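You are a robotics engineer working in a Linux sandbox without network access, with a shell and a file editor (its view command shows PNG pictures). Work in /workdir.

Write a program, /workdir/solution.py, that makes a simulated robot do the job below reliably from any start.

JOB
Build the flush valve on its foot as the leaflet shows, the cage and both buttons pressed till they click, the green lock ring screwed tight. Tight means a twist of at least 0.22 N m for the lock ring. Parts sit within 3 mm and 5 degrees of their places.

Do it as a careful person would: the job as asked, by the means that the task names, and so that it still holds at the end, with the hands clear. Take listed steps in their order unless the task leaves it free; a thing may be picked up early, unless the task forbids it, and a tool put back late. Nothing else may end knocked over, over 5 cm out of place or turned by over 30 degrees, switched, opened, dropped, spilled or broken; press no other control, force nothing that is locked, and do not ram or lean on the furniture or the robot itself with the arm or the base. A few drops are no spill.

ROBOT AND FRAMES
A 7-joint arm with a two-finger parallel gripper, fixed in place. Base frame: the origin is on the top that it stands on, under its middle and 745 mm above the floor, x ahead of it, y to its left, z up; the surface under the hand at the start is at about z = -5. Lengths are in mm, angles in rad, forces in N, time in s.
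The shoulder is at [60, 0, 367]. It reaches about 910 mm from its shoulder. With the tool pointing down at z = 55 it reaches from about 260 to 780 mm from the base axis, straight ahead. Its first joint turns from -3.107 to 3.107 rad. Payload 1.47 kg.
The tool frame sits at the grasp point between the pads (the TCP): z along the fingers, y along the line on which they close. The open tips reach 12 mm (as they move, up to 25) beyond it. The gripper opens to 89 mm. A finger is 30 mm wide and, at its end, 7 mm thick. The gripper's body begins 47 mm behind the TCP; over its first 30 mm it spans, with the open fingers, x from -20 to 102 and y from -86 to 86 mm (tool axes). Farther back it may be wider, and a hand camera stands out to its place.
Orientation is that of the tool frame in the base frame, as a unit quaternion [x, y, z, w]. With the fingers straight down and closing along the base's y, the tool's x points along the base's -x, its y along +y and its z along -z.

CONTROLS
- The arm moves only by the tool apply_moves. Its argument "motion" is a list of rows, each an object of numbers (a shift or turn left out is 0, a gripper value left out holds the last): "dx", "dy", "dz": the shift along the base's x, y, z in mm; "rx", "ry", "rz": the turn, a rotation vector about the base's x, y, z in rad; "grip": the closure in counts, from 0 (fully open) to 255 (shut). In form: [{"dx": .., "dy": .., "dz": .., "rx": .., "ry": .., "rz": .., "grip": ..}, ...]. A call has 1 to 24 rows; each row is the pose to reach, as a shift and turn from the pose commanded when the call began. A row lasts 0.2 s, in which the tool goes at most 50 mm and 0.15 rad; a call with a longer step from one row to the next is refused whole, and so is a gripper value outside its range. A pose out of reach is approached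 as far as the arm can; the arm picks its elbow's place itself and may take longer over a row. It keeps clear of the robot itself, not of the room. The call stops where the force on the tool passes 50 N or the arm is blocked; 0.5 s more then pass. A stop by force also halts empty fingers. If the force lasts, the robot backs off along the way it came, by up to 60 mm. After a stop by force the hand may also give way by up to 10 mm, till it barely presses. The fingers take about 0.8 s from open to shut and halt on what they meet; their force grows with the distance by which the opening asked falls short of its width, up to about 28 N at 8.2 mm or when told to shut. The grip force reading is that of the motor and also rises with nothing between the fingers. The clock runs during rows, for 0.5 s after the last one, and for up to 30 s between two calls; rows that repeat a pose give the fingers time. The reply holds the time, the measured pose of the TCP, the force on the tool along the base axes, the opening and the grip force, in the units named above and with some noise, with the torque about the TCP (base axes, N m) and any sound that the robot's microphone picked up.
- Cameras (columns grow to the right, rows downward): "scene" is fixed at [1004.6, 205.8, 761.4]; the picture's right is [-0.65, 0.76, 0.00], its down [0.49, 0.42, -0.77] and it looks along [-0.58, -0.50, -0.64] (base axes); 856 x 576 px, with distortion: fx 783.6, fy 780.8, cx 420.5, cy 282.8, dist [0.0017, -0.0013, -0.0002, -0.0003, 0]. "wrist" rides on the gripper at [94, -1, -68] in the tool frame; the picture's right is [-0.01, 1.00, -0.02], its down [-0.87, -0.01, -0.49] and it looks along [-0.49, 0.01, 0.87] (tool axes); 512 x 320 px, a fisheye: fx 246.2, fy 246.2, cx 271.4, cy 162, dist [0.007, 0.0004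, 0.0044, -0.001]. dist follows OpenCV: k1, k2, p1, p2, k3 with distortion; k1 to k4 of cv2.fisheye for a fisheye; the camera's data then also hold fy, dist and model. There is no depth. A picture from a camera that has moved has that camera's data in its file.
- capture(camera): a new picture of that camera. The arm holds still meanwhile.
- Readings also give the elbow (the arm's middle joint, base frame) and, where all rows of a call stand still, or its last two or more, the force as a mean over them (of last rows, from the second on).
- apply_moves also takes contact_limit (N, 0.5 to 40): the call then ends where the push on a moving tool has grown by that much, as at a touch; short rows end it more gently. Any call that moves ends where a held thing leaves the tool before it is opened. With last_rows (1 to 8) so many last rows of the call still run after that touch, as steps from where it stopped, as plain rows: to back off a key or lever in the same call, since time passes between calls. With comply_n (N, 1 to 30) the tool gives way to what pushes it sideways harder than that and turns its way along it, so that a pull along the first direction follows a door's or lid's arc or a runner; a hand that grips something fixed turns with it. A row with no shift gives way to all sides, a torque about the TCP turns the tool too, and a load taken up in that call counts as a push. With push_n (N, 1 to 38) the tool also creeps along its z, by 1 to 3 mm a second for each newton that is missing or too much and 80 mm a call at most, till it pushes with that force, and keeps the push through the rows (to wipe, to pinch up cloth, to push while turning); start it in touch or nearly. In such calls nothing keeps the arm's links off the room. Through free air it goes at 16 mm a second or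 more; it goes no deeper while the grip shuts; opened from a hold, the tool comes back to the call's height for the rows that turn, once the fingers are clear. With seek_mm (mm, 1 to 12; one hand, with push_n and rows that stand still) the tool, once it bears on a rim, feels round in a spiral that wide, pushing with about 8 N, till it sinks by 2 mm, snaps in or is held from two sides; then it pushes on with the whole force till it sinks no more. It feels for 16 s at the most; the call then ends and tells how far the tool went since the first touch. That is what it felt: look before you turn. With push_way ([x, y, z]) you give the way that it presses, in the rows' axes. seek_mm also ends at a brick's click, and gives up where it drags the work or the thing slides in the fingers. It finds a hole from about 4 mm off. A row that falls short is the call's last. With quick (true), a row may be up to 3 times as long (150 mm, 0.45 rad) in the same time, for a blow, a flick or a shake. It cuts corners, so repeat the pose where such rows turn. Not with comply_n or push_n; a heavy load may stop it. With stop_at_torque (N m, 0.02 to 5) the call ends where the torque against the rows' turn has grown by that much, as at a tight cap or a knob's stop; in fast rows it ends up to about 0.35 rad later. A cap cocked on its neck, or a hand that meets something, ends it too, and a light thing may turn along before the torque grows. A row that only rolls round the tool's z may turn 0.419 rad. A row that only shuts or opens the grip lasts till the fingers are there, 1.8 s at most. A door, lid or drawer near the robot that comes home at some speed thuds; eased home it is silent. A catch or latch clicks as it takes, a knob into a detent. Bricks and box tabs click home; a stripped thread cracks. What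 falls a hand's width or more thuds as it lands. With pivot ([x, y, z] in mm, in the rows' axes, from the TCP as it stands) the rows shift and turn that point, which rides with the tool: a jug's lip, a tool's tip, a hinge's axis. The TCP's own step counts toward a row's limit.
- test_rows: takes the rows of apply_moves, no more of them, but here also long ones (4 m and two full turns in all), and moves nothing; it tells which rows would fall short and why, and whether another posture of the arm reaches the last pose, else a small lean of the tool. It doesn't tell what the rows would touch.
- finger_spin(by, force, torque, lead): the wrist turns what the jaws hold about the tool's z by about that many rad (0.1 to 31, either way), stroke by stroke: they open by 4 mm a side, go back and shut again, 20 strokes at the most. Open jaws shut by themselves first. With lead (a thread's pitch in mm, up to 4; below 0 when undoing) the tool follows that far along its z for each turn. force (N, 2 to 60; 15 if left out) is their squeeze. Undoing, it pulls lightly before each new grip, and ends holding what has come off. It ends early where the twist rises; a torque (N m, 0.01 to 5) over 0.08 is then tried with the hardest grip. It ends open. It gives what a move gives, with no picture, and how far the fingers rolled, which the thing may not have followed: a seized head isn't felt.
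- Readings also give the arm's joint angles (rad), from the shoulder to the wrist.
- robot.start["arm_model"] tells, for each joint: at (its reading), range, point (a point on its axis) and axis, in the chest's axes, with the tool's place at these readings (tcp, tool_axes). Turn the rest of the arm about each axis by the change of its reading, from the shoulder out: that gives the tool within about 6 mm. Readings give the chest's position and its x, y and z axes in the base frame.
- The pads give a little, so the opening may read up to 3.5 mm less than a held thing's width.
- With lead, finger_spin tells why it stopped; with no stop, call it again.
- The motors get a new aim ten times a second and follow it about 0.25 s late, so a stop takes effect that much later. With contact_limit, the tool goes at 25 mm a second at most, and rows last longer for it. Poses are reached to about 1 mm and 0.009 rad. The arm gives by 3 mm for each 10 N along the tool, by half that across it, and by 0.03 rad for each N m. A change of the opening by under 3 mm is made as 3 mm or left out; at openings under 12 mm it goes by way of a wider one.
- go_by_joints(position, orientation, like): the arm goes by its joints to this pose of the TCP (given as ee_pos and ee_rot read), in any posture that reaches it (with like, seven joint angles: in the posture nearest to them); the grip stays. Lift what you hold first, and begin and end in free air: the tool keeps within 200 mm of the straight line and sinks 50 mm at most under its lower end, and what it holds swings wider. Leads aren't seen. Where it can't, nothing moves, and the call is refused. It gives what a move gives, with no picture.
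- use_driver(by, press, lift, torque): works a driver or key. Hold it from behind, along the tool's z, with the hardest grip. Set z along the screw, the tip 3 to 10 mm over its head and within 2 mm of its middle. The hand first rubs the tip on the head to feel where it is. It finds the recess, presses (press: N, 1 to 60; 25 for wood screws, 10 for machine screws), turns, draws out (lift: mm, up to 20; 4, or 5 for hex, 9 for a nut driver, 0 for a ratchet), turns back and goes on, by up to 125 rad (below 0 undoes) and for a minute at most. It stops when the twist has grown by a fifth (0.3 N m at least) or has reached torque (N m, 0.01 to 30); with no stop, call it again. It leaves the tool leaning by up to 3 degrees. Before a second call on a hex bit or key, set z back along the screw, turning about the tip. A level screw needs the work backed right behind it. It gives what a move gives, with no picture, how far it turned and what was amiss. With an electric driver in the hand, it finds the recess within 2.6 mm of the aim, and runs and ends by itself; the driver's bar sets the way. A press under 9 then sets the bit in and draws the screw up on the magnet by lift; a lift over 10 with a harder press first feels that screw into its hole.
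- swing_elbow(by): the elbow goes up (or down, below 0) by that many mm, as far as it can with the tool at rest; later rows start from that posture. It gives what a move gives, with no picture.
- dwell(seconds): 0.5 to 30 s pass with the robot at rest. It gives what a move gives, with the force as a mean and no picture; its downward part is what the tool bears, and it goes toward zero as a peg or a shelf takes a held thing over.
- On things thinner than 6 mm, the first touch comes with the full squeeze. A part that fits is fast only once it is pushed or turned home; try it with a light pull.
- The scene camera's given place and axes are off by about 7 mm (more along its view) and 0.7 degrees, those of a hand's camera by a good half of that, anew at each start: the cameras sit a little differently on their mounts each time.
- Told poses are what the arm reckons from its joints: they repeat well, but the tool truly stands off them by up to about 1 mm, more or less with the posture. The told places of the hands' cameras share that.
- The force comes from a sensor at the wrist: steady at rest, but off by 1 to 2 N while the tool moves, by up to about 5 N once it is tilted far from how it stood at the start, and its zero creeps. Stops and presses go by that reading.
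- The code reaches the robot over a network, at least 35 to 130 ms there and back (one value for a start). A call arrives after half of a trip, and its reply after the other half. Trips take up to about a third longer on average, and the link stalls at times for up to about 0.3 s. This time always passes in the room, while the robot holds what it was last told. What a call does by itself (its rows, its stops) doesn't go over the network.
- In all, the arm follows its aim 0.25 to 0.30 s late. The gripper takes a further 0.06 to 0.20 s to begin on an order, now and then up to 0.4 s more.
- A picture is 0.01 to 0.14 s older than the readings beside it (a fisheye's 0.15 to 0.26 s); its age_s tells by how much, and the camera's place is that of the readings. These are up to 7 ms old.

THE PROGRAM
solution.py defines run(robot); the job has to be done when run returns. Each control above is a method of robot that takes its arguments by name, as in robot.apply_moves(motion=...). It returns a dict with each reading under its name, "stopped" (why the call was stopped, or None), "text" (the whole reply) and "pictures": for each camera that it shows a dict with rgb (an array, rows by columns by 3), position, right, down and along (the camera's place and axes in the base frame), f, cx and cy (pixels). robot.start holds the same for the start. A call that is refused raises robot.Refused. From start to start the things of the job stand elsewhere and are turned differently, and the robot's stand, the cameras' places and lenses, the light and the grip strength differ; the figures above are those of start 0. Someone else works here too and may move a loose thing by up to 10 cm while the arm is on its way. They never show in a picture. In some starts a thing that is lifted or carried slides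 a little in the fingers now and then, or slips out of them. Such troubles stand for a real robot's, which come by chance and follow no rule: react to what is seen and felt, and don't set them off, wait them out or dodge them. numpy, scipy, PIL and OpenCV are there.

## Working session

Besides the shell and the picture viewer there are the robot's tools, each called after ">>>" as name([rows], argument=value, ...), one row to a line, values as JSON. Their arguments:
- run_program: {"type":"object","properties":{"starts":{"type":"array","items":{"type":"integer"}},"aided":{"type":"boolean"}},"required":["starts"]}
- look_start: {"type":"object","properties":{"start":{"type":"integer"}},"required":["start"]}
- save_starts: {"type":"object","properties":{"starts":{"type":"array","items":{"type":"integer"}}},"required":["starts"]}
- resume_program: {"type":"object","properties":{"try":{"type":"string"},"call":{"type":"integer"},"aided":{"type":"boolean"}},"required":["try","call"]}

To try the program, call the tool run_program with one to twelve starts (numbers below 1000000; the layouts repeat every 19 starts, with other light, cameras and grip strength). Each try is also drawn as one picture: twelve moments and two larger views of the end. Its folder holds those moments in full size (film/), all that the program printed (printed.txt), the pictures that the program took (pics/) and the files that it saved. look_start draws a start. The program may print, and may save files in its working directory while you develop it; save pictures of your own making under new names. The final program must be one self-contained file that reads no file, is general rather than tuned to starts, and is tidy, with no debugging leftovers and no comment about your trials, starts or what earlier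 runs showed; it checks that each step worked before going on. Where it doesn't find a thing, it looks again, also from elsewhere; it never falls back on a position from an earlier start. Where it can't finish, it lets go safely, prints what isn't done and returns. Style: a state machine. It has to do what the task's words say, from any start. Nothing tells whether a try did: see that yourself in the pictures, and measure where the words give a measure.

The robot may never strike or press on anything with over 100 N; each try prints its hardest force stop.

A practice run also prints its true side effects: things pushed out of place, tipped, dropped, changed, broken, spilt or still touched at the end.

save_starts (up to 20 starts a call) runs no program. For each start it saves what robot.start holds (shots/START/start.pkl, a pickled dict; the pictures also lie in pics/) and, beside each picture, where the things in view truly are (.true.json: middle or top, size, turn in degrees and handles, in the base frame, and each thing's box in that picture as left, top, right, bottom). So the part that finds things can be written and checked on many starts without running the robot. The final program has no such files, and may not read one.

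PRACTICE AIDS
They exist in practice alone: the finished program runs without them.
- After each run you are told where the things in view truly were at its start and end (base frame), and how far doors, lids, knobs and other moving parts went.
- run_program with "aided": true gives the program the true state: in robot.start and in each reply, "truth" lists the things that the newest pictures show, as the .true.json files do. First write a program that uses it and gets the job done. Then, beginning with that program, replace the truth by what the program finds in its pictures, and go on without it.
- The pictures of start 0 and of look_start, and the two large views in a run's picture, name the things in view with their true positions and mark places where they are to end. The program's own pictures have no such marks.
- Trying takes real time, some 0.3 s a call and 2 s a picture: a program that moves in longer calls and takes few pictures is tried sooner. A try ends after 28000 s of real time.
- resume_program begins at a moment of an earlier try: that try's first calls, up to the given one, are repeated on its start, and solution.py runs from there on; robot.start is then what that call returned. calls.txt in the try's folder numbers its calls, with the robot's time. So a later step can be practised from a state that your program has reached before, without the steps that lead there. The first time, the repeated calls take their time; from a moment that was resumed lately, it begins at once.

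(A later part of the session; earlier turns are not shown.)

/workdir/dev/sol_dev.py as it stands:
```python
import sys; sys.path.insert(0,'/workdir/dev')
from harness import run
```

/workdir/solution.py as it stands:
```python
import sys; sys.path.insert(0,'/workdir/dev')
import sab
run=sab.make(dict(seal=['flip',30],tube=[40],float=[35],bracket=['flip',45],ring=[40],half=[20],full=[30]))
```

```bash
cd /workdir && cat src/00_head.txt src/25_parts.py src/40_world.py
```

```text
"""Builds the flush valve on its foot: seal, tube, float, cage, bracket, lock ring and buttons.

The parts are found by fitting their shapes to the pictures of both cameras. Each one is taken
(stood up or fetched nearer first, where that is needed), looked at in the fingers, lowered to
its seat by touch, pressed or screwed home, and checked. Job, at the end, is the state machine.
"""
# A part's origin is in its underside; z is its axis and x points to its notch, rib or sockets.
SOCKETS = {"full flush button": (44.0, -11.5), "half flush button": (44.0, 11.5)}
NOTCH = Shape(Block("grey", (30, 38.2), (3.6, 6.5), (24, 34.2)),
              Block("grey", (30, 38.2), (-6.5, -3.6), (24, 34.2)))
PIN_TOP = 71.6
SHAPES = {
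    "foot": Shape(
        Block("wood", (-58, 58), (-61.8, 61.8), (0, 18)), *NOTCH.solids,
        Round("grey", 38.7, 18, 24, 24), Round("grey", 24.3, 24, 32, 20.2),
        Round("black", 24, 18, 24), Round("grey", 5.1, 24, 70.7),
        *[Round("grey", 3.7, 17, 18.3, at=(x, y)) for x in (-49.5, 49.5) for y in (-53.4, 53.4)]),
    "valve seal": Shape(Round("red", 24, 0, 2.6, 5.5), Round("red", 8.8, 2.6, 15, 5.5)),
    "overflow tube": Shape(
        Round("white", 22, 0.5, 3, 9.3), Round("white", 14, 3, 104, 9.3),
        Round("white", 18, 26, 28.5)),
    "float": Shape(Round("blue", 24, 1, 27, 14.7)),
    "valve cage": Shape(
        Round("grey", 28.8, 0, 11.7, 25.7), Round("grey", 29, 37.9, 79.3, 26),
        Round("grey", 28.5, 76, 79, 16), Round("grey", 18.5, 79.3, 108, 14.9),
        Block("yellow", (28, 35.4), (-2.5, 2.5), (0, 89)),
        *[Block("grey", (26, 28), (-7.3, 7.3), (11.7, 37.9), spin(a)) for a in circle(4)]),
    "button bracket": Shape(
        Round("black", 27, 0, 8, 19.7), Block("black", (23, 48), (-15, 15), (0, 7.9)),
        *[Round("black", 8.1, 0, 12.5, at=at) for at in SOCKETS.values()],
        Round("white", 8.2, 12.5, 20, 5.8, SOCKETS["full flush button"]),
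        Round("green", 8.2, 12.5, 20, 5.8, SOCKETS["half flush button"])),
    "lock ring": Shape(Round("green", 24.5, 0.3, 23.5, 19.6)),
    "full flush button": Shape(Round("white", 4, 0.3, 52.2), Round("white", 10.9, 52.2, 63)),
    "half flush button": Shape(Round("green", 4, 0.3, 52.2), Round("green", 7.8, 52.2, 63.2)),
    "button stand": Shape(
        Block("wood", (-50, 50), (-24, 24), (0, 26)),
        *[Round("hole", 5, 25, 26.3, at=(x, 0)) for x in (-25, 25)]),
}
PAGE = pose(axes=rot([0, -np.pi / 6, 0]))
SHAPES["leaflet"] = Shape(Block("white", (-1.5, 0), (-210, 210), (0, 306), PAGE),
                          Block("white", (-193, -1), (-210, 210), (0, 1)))
# The coloured patches of the leaflet's drawings: colour, place across and up the page.
PRINT = [("red", -55, 261), ("red", -80, 202), ("blue", 107, 261), ("blue", 81, 215),
         ("green", -55, 129), ("green", 81, 100), ("green", -81, 72)]
WALL = Shape(Block("grey", (-400, -215), (-900, 900), (0, 1200)))
PEDESTAL = Shape(
    Block("black", (-140, 141), (-131, 221), (74, 100)), Round("grey", 117, -10, 74),
    Round("white", 64, 100, 430, at=(60, 0)), Round("black", 40, 100, 1200, at=(-100, 170)))


def lying(height, rise):
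    """A part with its origin at that height and its axis rising by that angle toward +x."""
    return pose(height * UP, rot([0, np.pi / 2 - rise, 0]))


# How a thing is looked for: its colour, the radius of a patch of it, and its ways to rest.
Look = namedtuple("Look", "colour size rests")
STANDING = np.eye(4)
LOOKS = {
    "foot": Look("grey", 36, [STANDING]),
    "valve seal": Look("red", 22, [STANDING, lying(15, -np.pi / 2)]),
    "float": Look("blue", 24, [STANDING, lying(24, 0)]),
    "lock ring": Look("green", 26, [STANDING, lying(25, 0)]),
    "valve cage": Look("grey", 36, [lying(29, 0), STANDING]),
    "overflow tube": Look("white", 22, [STANDING, lying(22, -0.08)]),
    "button bracket": Look("black", 28, [STANDING, lying(12.9, -1.76)]),
    "half flush button": Look("green", 14, [lying(4, 0.08)]),
    "full flush button": Look("white", 14, [lying(4, 0.135)]),
    "button stand": Look("hole", 7, [STANDING]),
}
KEYED = ("foot", "valve cage", "button bracket", "button stand")
SOFT = ("valve seal",)
CLICKING = ("valve cage", *SOCKETS)

# Where a part goes, in the leaflet's order: the height of its underside when it is home, how far
# it slides down to get there, how near to home it has passed every rim, and the push to seat it.
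Seat = namedtuple("Seat", "home travel slack push")
SEATS = {
    "valve seal": Seat(32, 40, 1.5, 35),
    "overflow tube": Seat(35.5, 37, 5, 12),
    "float": Seat(64.5, 76, 5, 10),
    "valve cage": Seat(24, 116, 6, 12),
    "button bracket": Seat(104, 36, 4.5, 10),
    "lock ring": Seat(113.5, 27, 9.5, 10),
    "half flush button": Seat(109, 15, 4, 10),
    "full flush button": Seat(109, 15, 4, 10),
}


def upright(frame):
    return frame[2, 2] > 0.8


class World:
    """What is known of where things are."""

    def __init__(self):
        self.table = -5.0
        self.places = {}
        self.doubt = {}
        self.overview = None
        self.pixels = {}
        self.refuted = []
        self.ground = [SHOULDER[:2]]

    def others(self, *left_out):
        return [(SHAPES[name], frame) for name, frame in self.places.items()
                if name not in left_out]

    def put(self, name, frame, doubt):
        self.places[name], self.doubt[name] = frame, doubt
        if doubt < 3 or name == "leaflet":
            self.ground.append(frame[:2, 3])

    def note(self, view, name, frame):
        self.put(name, frame, view.doubt(frame))
        if not view.fisheye:
            self.pixels[name] = view.project(apply(frame, SHAPES[name].middle))

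    def refute(self, name):
        self.refuted.append((name, apply(self.places.pop(name), SHAPES[name].middle)))

    def gap(self, centres, radii, left_out=()):
        """For each row of balls, the least distance to the things on the table."""
        things = [(SHAPES[name], frame, self.doubt[name]) for name, frame in self.places.items()
                  if name not in left_out]
        if "leaflet" in self.places:
            things.append((WALL, self.places["leaflet"], 0))
        least = np.full(centres.shape[:-1], 60.0)
        radii = np.broadcast_to(radii, least.shape)
        for shape, frame, doubt in things:
            near = norm(centres - apply(frame, shape.middle), axis=-1) < shape.span + radii + 60
            distance = shape.distance(frame, centres[near]) - radii[near] - doubt
            least[near] = np.minimum(least[near], distance)
        return least.min(-1)

    def free_spots(self, name, near):
        """A few roomy spots of bare table in easy reach, with a cost for each."""
        spots = np.array([(SHOULDER + reach * level(angle)) * (1, 1, 0) + self.table * UP
                          for reach in range(290, 590, 30) for angle in circle(90)])
        hull = cv2.convexHull(np.array(self.ground, np.float32))
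        spots = spots[[cv2.pointPolygonTest(hull, spot[:2], True) > -60 for spot in spots]]
        columns = spots[:, None] + np.outer([10, 60, 110], UP)
        room = np.minimum(self.gap(columns, 55, [name]),
                          PEDESTAL.distance(np.eye(4), columns).min(1) - 80)
        around = [reach * level(angle) for reach in (15, 30, 45, 60) for angle in circle(16)]
        patches = (spots[:, None] + around).reshape(-1, 3)
        view = self.overview
        clutter = np.maximum.reduce([norm(view.grain, axis=2), *view.colours.values()])
        clutter = cv2.remap(clutter, view.project(patches).astype(np.float32).reshape(len(spots), -1, 2),
                            None, cv2.INTER_LINEAR)
        clutter = np.where(view.shows(patches, self.others()).reshape(clutter.shape), clutter, 0.35)
        cost = (5 * ramp(-room, -45, 0) ** 2 + np.maximum(-room, 0) + 5 * clutter.mean(1)
                + (norm(spots - near, axis=1) + norm(spots - self.places["foot"][:3, 3], axis=1)) / 300)
        chosen = []
        for index in np.argsort(cost):
            if len(chosen) < 3 and all(norm(spots[index] - spots[i]) > 70 for i in chosen):
                chosen.append(index)
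        return spots[chosen], cost[chosen] - cost.min()

    @staticmethod
    def turned(name, frame, angles):
        """The frame turned about the upright through the thing's middle."""
        if abs(frame[2, 2]) > 0.999 and name not in KEYED:
            return [frame]
        middle = pose(apply(frame, SHAPES[name].middle))
        return [middle @ spin(angle) @ inv(middle) @ frame for angle in angles]

    @staticmethod
    def propped(view, name, frame, rise):
        """Ways to lie on or against something that look much like frame in the picture."""
        middle = apply(frame, SHAPES[name].middle)
        spot = view.on_level(view.project(middle), middle[2] + rise)[0]
        return [pose(spot, rot(tilt * level(angle))) @ pose(-middle) @ frame
                for tilt, angle in [(0, 0), *itertools.product((0.3, 0.6), circle(8))]]

    def lies_flat(self, name, frame):
        """Whether the thing rests on the table alone."""
        return any(abs(rest[2, 2] - frame[2, 2]) < 0.002
                   and abs(self.table + rest[2, 3] - frame[2, 3]) < 2 for rest in LOOKS[name].rests)

    def share_buried(self, name, frame, doubt):
        """How much of a part would have to be inside the foot."""
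        if name not in SEATS or "foot" not in self.places:
            return 0.0
        gaps = SHAPES["foot"].distance(self.places["foot"], apply(frame, SHAPES[name].points))
        return (gaps < -doubt - self.doubt["foot"]).mean()

    def home_in(self, view, name, frames, reach):
        """How well the best place near these frames agrees with the picture, and that place."""
        shape, others = SHAPES[name], self.others(name)
        likeness, frame = match(view, shape, frames, reach, others)
        if likeness < 0.25:
            return 0.0, frame
        if name == "valve cage":
            frame = match_roll(view, shape, frame, np.pi, others)
        frames = self.turned(name, frame, np.linspace(-0.12, 0.12, 7))
        likeness, frame = match(view, shape, frames, 8, others)
        free, roll = not self.lies_flat(name, frame), 0.05 * (name in KEYED)
        turns = [0.1 * free, 0.1 * free, roll] if abs(frame[2, 2]) > 0.7 else [roll, 0.1 * free, 0.5]
        fit = Fit(shape, frame, [view], [15, 15, 5 * free, *turns],
                  rot(UP * heading(frame[:3, 2])), others)
        refine([fit], (6, 5) * free + (4, 3, 2, 2) if view.fisheye else (2, 2))
        odds = 0.9 ** free * (1 - ramp(self.share_buried(name, fit.frame, view.doubt(frame)), 0, 0.5) / 2)
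        return likeness * ramp(fit.support, 0.15, 0.85) ** 0.7 * odds, fit.frame

    def search(self, view, name, pixels):
        """The best place for the thing near any of these pixels, in any way that it may rest."""
        shape, rests, found = SHAPES[name], LOOKS[name].rests, []
        for pixel, rest in itertools.product(pixels, rests):
            middle = apply(rest, shape.middle)
            spot = view.on_level(pixel, self.table + middle[2])[0]
            frames = self.turned(name, shifted(rest, spot - middle), circle(19))
            likeness, frame = match(view, shape, frames, 0.7 * shape.span + 8, self.others(name))
            misses = sum(other == name and norm(apply(frame, shape.middle) - point) < 25
                         for other, point in self.refuted)
            odds = 0.75 ** misses * 0.88 ** (rest is not rests[0]) if view.doubt(frame) > 2 else 1
            found.append((likeness * odds, frame, odds))
        results = [(0.0, None)]
        for likeness, frame, odds in sorted(found, key=first, reverse=True)[:3]:
            score, frame = self.home_in(view, name, self.turned(name, frame, circle(36)), 12)
            results.append((score * odds, frame))
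            if (name in SEATS and likeness > max(0.4, 0.7 * max(results, key=first)[0])
                    and score < 0.85 and self.gap(apply(frame, shape.points)[None], 0, [name]) < 3):
                for rise in (7, 18, 30):
                    score, seen = self.home_in(view, name, self.propped(view, name, frame, rise), 12)
                    results.append((score * odds, seen))
        return max(results, key=first)

    def share_seen(self, view, name):
        """How much of the thing, at its known place, the picture should show."""
        points = apply(self.places[name], SHAPES[name].points)
        return view.shows(points, self.others(name)).mean()

    def find_leaflet(self, view):
        """Find the leaflet by the coloured patches of its drawings."""
        patches = apply(PAGE, [(0, y, z) for _, y, z in PRINT])
        paper = apply(PAGE, [(0, y, z) for y in (-200, -120, -40, 40, 120, 200)
                             for z in (10, 140, 295)])
        turns = np.array([rot(UP * angle) for angle in circle(180)])
        frames = []
        for (colour, _, _), patch in zip(PRINT, patches):
            mask = (view.colours[colour] > 0.5).astype(np.uint8)
            _, _, stats, centres = cv2.connectedComponentsWithStats(mask)
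            for centre in centres[np.argsort(-stats[:, 4])[1:16]]:
                spot = view.on_level(centre, self.table + patch[2])[0]
                frames += [pose(spot - turn @ patch, turn) for turn in turns]
        if not frames:
            return False
        frames = np.array(frames)

        def sample(colour, points):
            world = np.einsum("nij,pj->npi", frames[:, :3, :3], points) + frames[:, None, :3, 3]
            image = cv2.GaussianBlur(view.colours[colour], (0, 0), 2)
            return cv2.remap(image, view.project(world).astype(np.float32), None,
                             cv2.INTER_LINEAR).mean(1)

        score = np.mean([sample(p[0], patch[None]) for p, patch in zip(PRINT, patches)], axis=0)
        score *= np.sqrt(sample("white", paper))
        fit = Fit(SHAPES["leaflet"], frames[score.argmax()], [view], [9, 9, 0.3, 0, 0, 0.1])
        refine([fit], (6, 4, 3, 2))
        if score.max() > 0.33 and fit.support > 0.25:
            self.put("leaflet", shifted(fit.frame, UP * (self.table - fit.frame[2, 3])), 8)
        return "leaflet" in self.places

    def track(self, view, names, target=None):
        """Check the known ones of these things against the picture, the target most closely."""
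        for name in [name for name in names if name in self.places]:
            frame = self.places[name]
            doubt, share = view.doubt(frame), self.share_seen(view, name)
            too_far = doubt > 2.8 and (view.fisheye or not self.lies_flat(name, frame))
            if too_far or share < (0.1 if name == target else 0.45):
                continue
            best = self.home_in(view, name, [frame], 6 + 1.5 * max(doubt, self.doubt[name]))
            was = best[0]  #DBG
            if name == target or (best[0] < 0.5 and share > 0.75):
                score, seen = self.search(view, name, [view.project(apply(frame, SHAPES[name].middle))])
                best = max(best, (score - 0.03, seen), key=first)
            score, seen = best
            log("track", "w" if view.fisheye else "s", name, "share", share, "was", was, "score", score, "at", apply(seen, SHAPES[name].middle), "up", seen[2, 2], "moved", apart(seen, frame)[0])  #DBG
            if score < 0.25:
                if share > 0.75:
                    self.refute(name)
            elif doubt < self.doubt[name] + 0.5 or apart(seen, frame)[0] > 2 * doubt:
                self.note(view, name, seen)

    def discover(self, view, names):
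        """Look for those of these things whose place is unknown, the plainest first."""
        missing = [name for name in names if name not in self.places]
        for needed in (0.65, 0.45):
            for name in list(missing):
                pixels = blobs(view, LOOKS[name], self.table + 15, self.others(name))
                score, frame = self.search(view, name, pixels)
                if score < 0.4 or (view.fisheye and view.doubt(frame) > 4.5):
                    missing.remove(name)
                elif score > needed:
                    log("found", "w" if view.fisheye else "s", name, score, apply(frame, SHAPES[name].middle), frame[2, 2])  #DBG
                    missing.remove(name)
                    self.note(view, name, frame)

    def seat(self, name):
        """Where the part belongs."""
        if name in SOCKETS:
            rise = SEATS[name].home - SEATS["button bracket"].home
            return self.places["button bracket"] @ pose([*SOCKETS[name], rise])
        return shifted(self.places["foot"], SEATS[name].home * UP)

    def over_seat(self, name, frame):
        return upright(frame) and norm((frame - self.seat(name))[:2, 3]) < 15

    def height_over_seat(self, view, name, needed):
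        """How far above its seat the picture shows the part; None if it is not there."""
        shape, seat = SHAPES[name], self.seat(name)
        frames = [shifted(seat, rise * UP) for rise in np.arange(0, SEATS[name].travel, 3)]
        likeness, frame = match(view, shape, frames, 1)
        fits = [Fit(shape, start, [view], [0.3, 0.3, 5, 0, 0, 0.05 * (name in KEYED)], others=self.others(name))
                for start in (seat, shifted(seat, (frame - seat)[2, 3] * UP))]
        refine(fits)
        fit = max(fits, key=lambda fit: fit.support)
        log("on seat", name, likeness, fit.support, (fit.frame - seat)[:3, 3], fit.moved[5] * 57)  #DBG
        return (fit.frame - seat)[2, 3] if min(likeness, 1.3 * fit.support) > needed else None

    def align(self, view):
        """Correct the fixed camera, and the rough places seen by it, from those known well."""
        middles = {name: apply(self.places[name], SHAPES[name].middle)
                   for name in self.pixels if name in self.places}
        sure = [name for name in middles if self.doubt[name] < 3]

        def misses(error):
            seen = [view.project(middles[name], view.told @ twist(error)) - self.pixels[name] for name in sure]
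            return np.r_[np.ravel(seen), error / (1.4 * Mount.PLAY)]

        view.mount.error = least_squares(misses, view.mount.error, loss="soft_l1", x_scale="jac").x
        for name in set(middles) - set(sure):
            spot = view.on_level(self.pixels[name], middles[name][2])[0]
            self.put(name, shifted(self.places[name], spot - middles[name]), 8)
        self.find_leaflet(view)

    def centre_foot(self, views):
        """Make the foot's place and the mount of these views agree roughly."""
        shape, mount = SHAPES["foot"], views[0].mount
        frames = self.turned("foot", self.places["foot"], (-0.05, 0, 0.05))
        middle = apply(self.places["foot"], shape.middle)
        pixels = [view.project(apply(match(view, shape, frames, 40)[1], shape.middle)) for view in views]

        def misses(guess):
            seen = [view.project(middle + [*guess[6:], 0], view.told @ twist(guess[:6])) for view in views]
            return np.r_[np.subtract(seen, pixels).ravel() / 2, guess[:6] / Mount.PLAY]

        guess = least_squares(misses, np.r_[mount.error, 0, 0], loss="soft_l1", x_scale="jac").x
        mount.error = guess[:6]
        self.put("foot", shifted(self.places["foot"], [*guess[6:], 0]), 2.5)

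    def fit_foot(self, views, rise):
        """Fit the foot and the mount of these views; rise is the slack in the table's height."""
        mount, results = views[0].mount, []
        before = mount.error
        for angle in circle(4):
            mount.error = before
            fit = Fit(SHAPES["foot"], self.places["foot"] @ spin(angle), views,
                      [9, 9, rise, 0, 0, 0.2], others=self.others("foot"))
            refine([fit], (7, 5, 4, 3, 2, 2), mount)
            notch = Fit(NOTCH, fit.frame, views, np.zeros(6), others=[(fit.shape, fit.frame)])
            refine([notch], (2,))
            results.append((fit.support + 0.2 * notch.support, fit.frame, mount.error))
        support, frame, mount.error = max(results, key=first)
        self.set_table(frame[2, 3])
        self.put("foot", frame, 0.5)
        log("foot", frame[:3, 3], np.degrees(heading(frame[:3, 0])), np.array([r[0] for r in results]), mount.error * [1, 1, 1, 57, 57, 57])  #DBG
        return support

    def set_table(self, height):
        for name, frame in self.places.items():
            self.places[name] = shifted(frame, (height - self.table) * UP)
        self.table = height
```

```bash
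cd /workdir && cp dev/sol_dev.py solution.py && cat dev/harness.py && cat sm lg rs
```

```text
"""dev harness: logging, saved views, snapshots for resume"""
import lib,pickle,os,re,time,traceback
from lib import *
class Tap:
    def __init__(s,r): s.r=r; s.start=r.start; s.Refused=r.Refused; s.n=0; s.truth={}
    def __getattr__(s,k):
        if k.startswith('__'): raise AttributeError(k)
        def f(**kw):
            r=getattr(s.r,k)(**kw); s.n+=1
            for t in r.get('truth') or []: s.truth[t['name']]=t
            if k not in('capture',):
                extra=[l for l in r['text'].split('\n') if not re.match(r'(clock|ee_pos|ee_rot|ft_force|ft_torque|opening|gripper_force|joint angles|elbow|chest|joints allow)',l)]
                extra=' / '.join(extra).replace("the force on the tool changed by as much as was asked; the commanded pose now lies on the row's line, as far along as the tool got",'TOUCH')
                a={x:y for x,y in kw.items() if x not in('motion','position','orientation','like','push_way')}
                if 'motion' in kw: a['n']=len(kw['motion']); a.update({x:y for x,y in kw['motion'][-1].items() if x=='grip'})
                lib.log('   #',s.n,k[:5],a,r.get('clock'),r.get('ee_pos'),'F',r.get('ft_force'),'o',r.get('opening'),extra)
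            return r
        return f
def run(robot,resume=None,hook=None):
    lib._logf=open('log.txt','w'); tap=Tap(robot); job=Job(tap); olog=lib.log; os.makedirs('snap',exist_ok=True); os.makedirs('views',exist_ok=True)
    def state(): return dict(job={k:(tuple(v) if k=='grasp' and v else v) for k,v in vars(job).items() if k not in('arm','world','planner','carry')},world={k:v for k,v in vars(job.world).items() if k!='overview'},mounts={k:m.error for k,m in job.arm.mounts.items()},failures=job.planner.failures,arm={k:v for k,v in vars(job.arm).items() if k not in('robot','kinematics','mounts')})
    def lg(*a):
        if a[0]=='==':
            pickle.dump(dict(state(),state=a[1]),open(f'snap/{tap.n}.pkl','wb')); a=(*a[:-1],'call',tap.n,'cpu',round(time.process_time()))
        olog(*a)
    lib.log=lg
    oinit=View.__init__; cnt=[0]
    def vinit(s,picture,mount,hiders=()):
        oinit(s,picture,mount,hiders); pickle.dump(dict(state(),pic=picture,truth=dict(tap.truth)),open(f'views/{tap.n}.pkl','wb')); olog('   view',tap.n,'wrist' if s.fisheye else 'scene')
        if job.grip is not None and job.part in tap.truth:
            t=tap.truth[job.part]; T=job.arm.tool@job.grip; olog('truth in hand',(t['centre']-apply(T,SHAPES[job.part].middle)).round(1),'tilt',t['tilt'],round(np.degrees(np.arccos(T[2,2].clip(-1,1)))))
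    View.__init__=vinit
    st=None
    if resume:
        d=pickle.load(open(resume,'rb')); d['job'].pop('find_foot',0); vars(job).update(d['job']); vars(job.world).update(d['world']); job.planner.failures=d['failures']
        if job.grasp: job.grasp=Grasp(*job.grasp)
        for k,e in d['mounts'].items(): job.arm.mounts[k].error=e
        tap.n=int(os.path.basename(resume)[:-4]); job.world.overview=job.arm.view('scene'); st=getattr(job,d['state'])
    try:
        if hook: hook(job,st)
        elif st: job.first=st; job.run()
        else: job.run()
    except Exception as e: olog(traceback.format_exc()); print("CRASH",repr(e)[:150])
    finally: pickle.dump(state(),open('end.pkl','wb'))
def start_for_resume(robot,i):
    """robot.start after a resume may lack the arm model or readings"""
    s=dict(robot.dwell(seconds=.5)); s['arm_model']=pickle.load(open(f'/workdir/shots/{i%19}/start.pkl','rb'))['arm_model']; robot.start=s
#!/bin/bash
# sm RUNGLOB : one line per pick
for R in $(ls -d /workdir/runs/$1); do echo "## $(basename $R)"
grep -E '^(TROUBLE|last|truth in|in hand|feel|seek|spin|touch|sockets|down|Trace|== pick|== verify|on seat|grasp)|heard' $R/log.txt | python3 -c "
import sys,re
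out=[];g='';ver=0
for l in sys.stdin:
    l=l.strip(); n=[float(x) for x in re.findall(r'-?\d+\.?\d*',l)]
    if l.startswith('grasp'): g=re.sub(r'(valve|flush|button|overflow|lock) ','',l[6:l.index(' cost')]).replace('.40','').replace('.60','').replace('.80','')
    elif l.startswith('== pick'): out.append('\n%d %s:'%(n[0],g))
    elif l.startswith('== verify'): ver=1
    elif l.startswith('last'): out.append('L%.2f'%n[-1])
    elif l.startswith('truth'):
        if max(map(abs,n[:3]))>2 or abs(n[3]-n[4])>2: out.append('TRUE(%.0f %.0f %.0f t%d)'%(*n[:3],n[3]-n[4]))
    elif l.startswith('in hand'): out.append('H%.2f/%.2f'%(n[0],n[4])+(' SLID(%.0f,%.0f)'%(n[5],n[6]) if 'SLID' in l else ''))
    elif l[:4] in('feel','seek','touc','down'): out.append('%s%.1f'%(l[0],n[-1]))
    elif l.startswith('spin'): out.append('spin%.1f'%n[2]+('T' if 'torque asked' in l else '' if 'None' in l else l[25:]))
    elif l.startswith('on seat'):
        if ver or n[0]>.3: out.append('V%.2f/%.2f/%.1f'%(n[0],n[1],n[4]))
        ver=0
    elif l.startswith('sockets'): out.append('S%.2f/%.1f'%(n[1],n[-1]))
    elif 'heard' in l: out.append(re.search(r'heard: (\w+)',l)[1]+(str(int(n[1])) if 'push_n' in l else ''))
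    else: out.append('\n   !'+re.sub(r'\[.*?\] ','',l[8:])[:110])
print(' '.join(out)[1:])
"; done
#!/bin/bash
# lg RUNGLOB [egrep pattern to keep] : condensed log
R=$(ls -d /workdir/runs/$1 | tail -1)
if [ -n "$2" ]; then grep -E "$2" $R/log.txt | cut -c1-${3:-260}; else grep -E -v '^   (view|quarter)|^way|^track|^found|^   # [0-9]+ (apply|go_by) \{(.n.: [0-9]+|.contact_limit.*|)(, .grip.: [0-9]+)?\} .* o [0-9.]+ (mean force: \[[^]]*\]|stopped in row [0-9]+: TOUCH)?$' $R/log.txt | sed 's/; the commanded pose is now the measured one//; s/the tool went since the first touch/went/; s/it sank and bears again, or is held from two sides/SANK/; s/, .push_way.: \[0, 0, -1\]//' | cut -c1-260; fi
#!/bin/bash
# rs RUN N : write a solution.py that resumes from that snapshot
cat > /workdir/solution.py <<F
import sys; sys.path.insert(0,'/workdir/dev')
import harness
def run(robot): harness.run(robot,'$(ls -d /workdir/runs/$1 | tail -1)/snap/$2.pkl')
F
```

>>> run_program(starts=[22,23,30,43,44,54], aided=true)

```text
start 22: the program ran to its end; ended at 635 s after 288 calls; force stops 0; side effects: none; picture: runs/049_start22/film.png
truly, at the start (base frame, mm): valve seal middle [506.0, 504.0, 4.0], turned 145.0 degrees; overflow tube middle [110.0, 311.0, 49.0], turned 65.0 degrees; float middle [294.0, 388.0, 10.0], turned -148.0 degrees; button bracket middle [408.0, 329.0, 6.0], turned -134.0 degrees; valve cage middle [213.0, 108.0, 23.0], turned 8.0 degrees; lock ring middle [403.0, 154.0, 8.0], turned 51.0 degrees; full flush button middle [66.0, 447.0, 4.0], turned 35.0 degrees; half flush button middle [189.0, 414.0, 3.0], turned -74.0 degrees; button stand middle [311.0, 604.0, 9.0], turned -37.0 degrees
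truly, at the end (base frame, mm): valve seal middle [275.0, 255.0, 36.0], turned 148.0 degrees; overflow tube middle [276.0, 255.0, 84.0], turned 67.0 degrees; button bracket middle [263.0, 253.0, 110.0], turned -89.0 degrees; valve cage middle [272.0, 254.0, 74.0], turned -88.0 degrees; lock ring middle [275.0, 254.0, 121.0], turned 95.0 degrees; full flush button middle [231.0, 265.0, 137.0], turned 117.0 degrees; half flush button middle [232.0, 242.0, 137.0], turned 140.0 degrees; leaflet middle [571.0, 221.0, 129.0], turned -92.0 degrees
carry: the part slipped out of the fingers
The flush valve is built.

start 23: the program ran to its end; ended at 504 s after 233 calls; force stops 0; side effects: none; picture: runs/049_start23/film.png
truly, at the start (base frame, mm): valve seal middle [727.0, -209.0, 1.0], turned -178.0 degrees; overflow tube middle [664.0, -336.0, 46.0], turned -27.0 degrees; float middle [275.0, -365.0, 7.0], turned -122.0 degrees; button bracket middle [498.0, -195.0, 3.0], turned -122.0 degrees; valve cage middle [312.0, -197.0, 20.0], turned 145.0 degrees; lock ring middle [599.0, -194.0, 5.0], turned 54.0 degrees; full flush button middle [624.0, -252.0, 1.0], turned 100.0 degrees; half flush button middle [404.0, -326.0, 0.0], turned 138.0 degrees
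truly, at the end (base frame, mm): valve seal middle [510.0, -320.0, 33.0], turned -175.0 degrees; overflow tube middle [509.0, -320.0, 81.0], turned -25.0 degrees; button bracket middle [510.0, -309.0, 107.0], turned -179.0 degrees; valve cage middle [510.0, -318.0, 71.0], turned -178.0 degrees; lock ring middle [510.0, -321.0, 118.0], turned 54.0 degrees; full flush button middle [521.0, -277.0, 134.0], turned 72.0 degrees; half flush button middle [498.0, -278.0, 134.0], turned 71.0 degrees
The flush valve is built.

start 30: the program ran to its end; ended at 821 s after 302 calls; force stops 0; side effects: fv cage on the floor; picture: runs/049_start30/film.png
truly, at the start (base frame, mm): valve seal middle [641.0, -403.0, 7.0], turned 54.0 degrees; overflow tube middle [557.0, -93.0, 52.0], turned 168.0 degrees; float middle [499.0, -134.0, 14.0], turned -48.0 degrees; button bracket middle [397.0, -126.0, 10.0], turned -173.0 degrees; valve cage middle [372.0, -309.0, 28.0], turned 34.0 degrees; lock ring middle [739.0, -266.0, 12.0], turned -38.0 degrees; full flush button middle [589.0, -222.0, 8.0], turned -17.0 degrees; half flush button middle [594.0, -544.0, 6.0], turned -19.0 degrees
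truly, at the end (base frame, mm): valve seal middle [453.0, -268.0, 39.0], turned 48.0 degrees; overflow tube middle [453.0, -268.0, 87.0], turned 171.0 degrees; float middle [453.0, -269.0, 79.0], turned -46.0 degrees; button bracket middle [397.0, -126.0, 10.0], turned -173.0 degrees; lock ring middle [739.0, -266.0, 12.0], turned -38.0 degrees; full flush button middle [589.0, -222.0, 8.0], turned -17.0 degrees; half flush button middle [594.0, -544.0, 6.0], turned -19.0 degrees; leaflet middle [304.0, -468.0, 132.0], turned 138.0 degrees
carry: the part slipped out of the fingers
carry: the part slipped out of the fingers
locate: the valve cage is nowhere to be seen
locate: the valve cage is nowhere to be seen
locate: the valve cage is nowhere to be seen
locate: the valve cage is nowhere to be seen
Not done: valve cage, button bracket, lock ring, half flush button, full flush button

start 43: the program ran to its end; ended at 638 s after 289 calls; force stops 0; side effects: none; picture: runs/049_start43/film.png
truly, at the start (base frame, mm): valve seal middle [260.0, 292.0, -2.0], turned -15.0 degrees; overflow tube middle [533.0, 463.0, 43.0], turned 109.0 degrees; float middle [497.0, 169.0, 5.0], turned 81.0 degrees; button bracket middle [451.0, -12.0, 1.0], turned 143.0 degrees; valve cage middle [314.0, -82.0, 17.0], turned 39.0 degrees; lock ring middle [182.0, 75.0, 3.0], turned -90.0 degrees; full flush button middle [691.0, 170.0, -1.0], turned -116.0 degrees; half flush button middle [425.0, 152.0, -3.0], turned 53.0 degrees; button stand middle [576.0, 311.0, 4.0], turned -159.0 degrees
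truly, at the end (base frame, mm): valve seal middle [379.0, 78.0, 30.0], turned -9.0 degrees; overflow tube middle [379.0, 78.0, 78.0], turned 114.0 degrees; button bracket middle [370.0, 86.0, 105.0], turned -130.0 degrees; valve cage middle [377.0, 80.0, 69.0], turned -130.0 degrees; lock ring middle [379.0, 78.0, 116.0], turned -139.0 degrees; full flush button middle [353.0, 115.0, 131.0], turned 90.0 degrees; half flush button middle [338.0, 97.0, 131.0], turned -37.0 degrees; leaflet middle [595.0, -89.0, 123.0], turned -126.0 degrees
pick: the valve seal has moved
The flush valve is built.

start 44: the program ran to its end; ended at 1300 s after 557 calls; force stops 3, the hardest at 58 N; side effects: none; picture: runs/049_start44/film.png
truly, at the start (base frame, mm): valve seal middle [525.0, 238.0, -1.0], turned -176.0 degrees; overflow tube middle [542.0, 143.0, 44.0], turned 140.0 degrees; float middle [262.0, 180.0, 6.0], turned -161.0 degrees; button bracket middle [223.0, 27.0, 2.0], turned -143.0 degrees; valve cage middle [336.0, -48.0, 20.0], turned 12.0 degrees; lock ring middle [496.0, 82.0, 4.0], turned 40.0 degrees; full flush button middle [370.0, 105.0, 0.0], turned 93.0 degrees; half flush button middle [439.0, 207.0, -2.0], turned 109.0 degrees
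truly, at the end (base frame, mm): valve seal middle [403.0, 38.0, 31.0], turned 180.0 degrees; overflow tube middle [403.0, 38.0, 79.0], turned 134.0 degrees; button bracket middle [223.0, 27.0, 2.0], turned -143.0 degrees; valve cage middle [405.0, 37.0, 70.0], turned 59.0 degrees; lock ring middle [496.0, 82.0, 4.0], turned 40.0 degrees; full flush button middle [370.0, 105.0, 0.0], turned 93.0 degrees; half flush button middle [439.0, 207.0, -2.0], turned 109.0 degrees; leaflet middle [500.0, -172.0, 124.0], turned -146.0 degrees
approach: the overflow tube is no longer there
approach: the overflow tube is no longer there
locate: the overflow tube is nowhere to be seen
inspect: no clear way
inspect: no clear way
inspect: no clear way
inspect: no clear way
carry: the valve cage keeps sliding
press: the valve cage does not click
press: the valve cage does not click
press: the valve cage does not click
press: the valve cage does not click
carry: the valve cage keeps sliding
carry: the valve cage cannot be placed as it is held
press: the valve cage does not click
press: the valve cage does not click
carry: the valve cage keeps sliding
carry: the valve cage keeps sliding
set_down: the valve cage does not stay as it is put
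approach: the valve cage cannot be made out
pick: the fingers met something
press: the valve cage does not click
Not done: valve cage, button bracket, lock ring, half flush button, full flush button

start 54: the program ran to its end; ended at 653 s after 365 calls; force stops 0; side effects: none; picture: runs/049_start54/film.png
truly, at the start (base frame, mm): valve seal middle [690.0, 154.0, 1.0], turned -162.0 degrees; overflow tube middle [494.0, -26.0, 46.0], turned 12.0 degrees; float middle [558.0, 69.0, 7.0], turned 26.0 degrees; button bracket middle [230.0, -117.0, 3.0], turned 97.0 degrees; valve cage middle [235.0, 107.0, 20.0], turned 94.0 degrees; lock ring middle [340.0, -69.0, 5.0], turned -32.0 degrees; full flush button middle [457.0, 208.0, 1.0], turned 148.0 degrees; half flush button middle [571.0, 264.0, 0.0], turned 62.0 degrees; leaflet middle [613.0, -178.0, 126.0], turned -129.0 degrees
truly, at the end (base frame, mm): valve seal middle [419.0, 42.0, 33.0], turned -157.0 degrees; overflow tube middle [419.0, 41.0, 81.0], turned 19.0 degrees; float middle [418.0, 41.0, 72.0], turned 33.0 degrees; button bracket middle [228.0, -120.0, 3.0], turned 94.0 degrees; valve cage middle [261.0, 233.0, 20.0], turned -59.0 degrees; lock ring middle [340.0, -69.0, 5.0], turned -32.0 degrees; full flush button middle [457.0, 208.0, 1.0], turned 148.0 degrees; half flush button middle [571.0, 264.0, 0.0], turned 62.0 degrees; leaflet middle [613.0, -178.0, 126.0], turned -129.0 degrees
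carry: the part slipped out of the fingers
carry: the part slipped out of the fingers
pick: the valve cage is not in the fingers as planned
pick: the valve cage is not in the fingers as planned
pick: the valve cage is not in the fingers as planned
pick: the valve cage is not in the fingers as planned
pick: the valve cage is not in the fingers as planned
pick: the valve cage is not in the fingers as planned
pick: the valve cage is not in the fingers as planned
pick: the valve cage is not in the fingers as planned
pick: the valve cage is not in the fingers as planned
pick: the valve cage is not in the fingers as planned
pick: the valve cage is not in the fingers as planned
pick: the valve cage is not in the fingers as planned
press: the valve cage does not click
Not done: valve cage, button bracket, lock ring, half flush button, full flush button
```

```bash
cd /workdir && ./sm '049_start30' ; ./sm '049_start54'; ./sm '049_start44'; ./sm '049_start22'
```

```text
## 049_start30
26 seal mount 17: L0.94 
   !carry the part slipped out of the fingers 
41 seal mount 17: L0.94 H0.45/0.59 f36.3 f36.3 s-1.3 f-1.3 V0.83/0.88/-0.1 
62 tube mount 28: L0.80 H0.64/0.76 f-0.5 V0.78/0.80/0.9 
80 float mount 48: L0.97 H0.83/0.88 f72.4 f0.8 V0.67/0.93/0.0 
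100 cage stand 37: L0.42 TRUE(-2 -1 -3 t2) H0.49/0.65 d3.1 
119 cage mount 37: L0.95 thud 
   !carry the part slipped out of the fingers thud V0.39/0.39/8.9 V0.36/0.38/6.3 V0.42/0.12/-12.2 V0.33/0.17/6.7 V0.31/0.50/8.1 
   !locate the valve cage is nowhere to be seen V0.36/0.37/7.2 V0.36/0.20/4.6 
   !locate the valve cage is nowhere to be seen V0.35/0.37/5.8 V0.36/0.19/4.1 
   !locate the valve cage is nowhere to be seen V0.33/0.38/6.1 V0.34/0.20/8.7 
   !locate the valve cage is nowhere to be seen
## 049_start54
26 seal mount 17: L0.97 H0.80/0.80 f37.5 f37.5 s-0.8 f-0.8 V0.82/0.89/0.7 
47 tube mount 28: L0.59 H0.58/0.64 f8.6 f-0.5 V0.61/0.76/-0.6 
66 float mount 48: L0.97 H0.76/0.80 f0.4 V0.66/0.96/-1.2 
86 cage stand 58: L0.94 
   !carry the part slipped out of the fingers 
103 cage stand 58: L0.86 H0.50/0.65 d1.4 
123 cage mount 37: L0.77 thud 
   !carry the part slipped out of the fingers V0.51/0.45/-2.1 
140 cage mount 37: L0.37 
   !pick the valve cage is not in the fingers as planned 
156 cage mount 37: L0.33 
   !pick the valve cage is not in the fingers as planned 
173 cage mount 37: L0.24 
   !pick the valve cage is not in the fingers as planned 
190 cage mount 37: L0.33 
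   !pick the valve cage is not in the fingers as planned 
207 cage mount 37: L0.22 
   !pick the valve cage is not in the fingers as planned 
223 cage mount 37: L0.24 
   !pick the valve cage is not in the fingers as planned 
240 cage mount 37: L0.38 
   !pick the valve cage is not in the fingers as planned 
257 cage mount 37: L0.25 
   !pick the valve cage is not in the fingers as planned 
274 cage mount 37: L0.33 
   !pick the valve cage is not in the fingers as planned 
291 cage mount 37: L0.21 
   !pick the valve cage is not in the fingers as planned 
307 cage mount 37: L0.23 
   !pick the valve cage is not in the fingers as planned 
324 cage mount 37: L0.34 
   !pick the valve cage is not in the fingers as planned 
343 cage fetch 37: L0.31 f-2.3 
   !press the valve cage does not click
## 049_start44
26 seal mount 17: L0.98 H0.89/0.85 f33.4 f32.8 s-1.7 f-1.8 V0.84/0.81/0.4 
   !approach the overflow tube is no longer there 
   !approach the overflow tube is no longer there 
   !locate the overflow tube is nowhere to be seen 
   !inspect no clear way 
   !inspect no clear way 
   !inspect no clear way 
   !inspect no clear way 
131 tube mount 28: L0.56 H0.62/0.67 f-0.2 V0.61/0.70/0.9 
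149 float mount 48: L0.96 H0.93/0.93 f0.3 V0.64/0.96/-0.1 
176 cage stand 58: L0.71 H0.47/0.37 H0.42/0.40 H0.36/0.61 SLID(3,0) 
   !carry the valve cage keeps sliding H0.67/0.65 d0.4 
218 cage mount 37: L0.57 TRUE(2 -6 1 t0) H0.57/0.43 f1.0 
   !press the valve cage does not click TRUE(2 -6 3 t0) H0.49/0.53 SLID(3,0) TRUE(1 -5 0 t0) H0.59/0.45 f1.7 
   !press the valve cage does not click TRUE(1 -6 0 t1) H0.65/0.63 TRUE(0 -5 0 t1) H0.67/0.44 d0.2 
278 cage mount 37: L0.64 TRUE(4 -0 1 t0) H0.62/0.61 TRUE(4 -0 1 t0) H0.77/0.69 TRUE(5 -1 1 t0) H0.77/0.68 f1.5 
   !press the valve cage does not click TRUE(5 -2 2 t0) H0.65/0.68 f-0.4 
   !press the valve cage does not click TRUE(6 -2 2 t0) H0.64/0.60 d-1.6 
348 cage mount 37: L0.60 TRUE(4 -6 1 t0) H0.59/0.63 TRUE(4 -6 1 t0) H0.56/0.60 TRUE(5 -5 1 t0) H0.64/0.73 
   !carry the valve cage keeps sliding TRUE(5 -5 1 t1) H0.59/0.52 TRUE(5 -4 1 t0) H0.68/0.72 SLID(1,0) 
   !carry the valve cage cannot be placed as it is held H0.61/0.74 SLID(1,0) d-0.5 
383 cage mount 37: L0.51 TRUE(0 -6 0 t0) H0.68/0.66 f1.4 
   !press the valve cage does not click TRUE(-0 -5 3 t0) H0.63/0.67 SLID(1,2) f-1.1 
   !press the valve cage does not click TRUE(0 -7 4 t2) H0.76/0.76 d-2.4 
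437 cage mount 37: L0.54 H0.62/0.57 TRUE(2 0 0 t0) H0.78/0.78 H0.72/0.65 
   !carry the valve cage keeps sliding H0.59/0.57 H0.59/0.49 H0.51/0.52 
   !carry the valve cage keeps sliding H0.52/0.52 H0.61/0.67 SLID(3,1) TRUE(3 1 3 t1) H0.72/0.77 SLID(0,0) d-2.9 
   !set_down the valve cage does not stay as it is put 
   !approach the valve cage cannot be made out 
511 cage mount 37: 
   !pick the fingers met something 
531 cage mount 37: L0.77 TRUE(5 -5 0 t0) H0.68/0.62 f1.5 
   !press the valve cage does not click
## 049_start22
26 seal mount 17: L0.96 H0.74/0.80 f37.6 f37.6 s-1.0 f-1.0 V0.87/0.85/-0.5 
50 tube mount 28: L0.66 H0.67/0.74 f-0.4 V0.76/0.81/0.2 
68 float mount 48: L0.97 H0.88/0.85 f72.2 f72.5 s-0.1 f-0.1 V0.68/0.97/-0.6 
89 cage stand 58: L0.87 TRUE(-4 -3 -0 t0) H0.72/0.80 d0.3 
109 cage mount 37: L0.70 thud 
   !carry the part slipped out of the fingers V0.43/0.30/7.8 
125 cage fetch 58: L0.90 TRUE(-1 1 4 t0) H0.69/0.64 d-4.8 
143 cage stand 58: L0.91 TRUE(4 -2 0 t0) H0.60/0.75 d0.6 
163 cage mount 37: L0.90 H0.83/0.81 f1.2 snap V0.82/0.83/0.8 
188 bracket mount 54: L0.86 H0.71/0.82 f0.2 V0.76/0.89/1.3 
206 ring mount 49: L0.98 H0.88/0.89 f16.7 f16.5 s5.8 f5.8 spin-5.8T V0.82/0.97/0.6 S0.84/-0.9 
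235 half mount 15: L0.89 H0.91/0.90 f0.8 t-0.1 snap V0.81/0.70/-1.6 
263 full mount 21: L0.63 H0.85/0.86 f1.1 t-0.2 snap V0.78/0.57/-1.2
```

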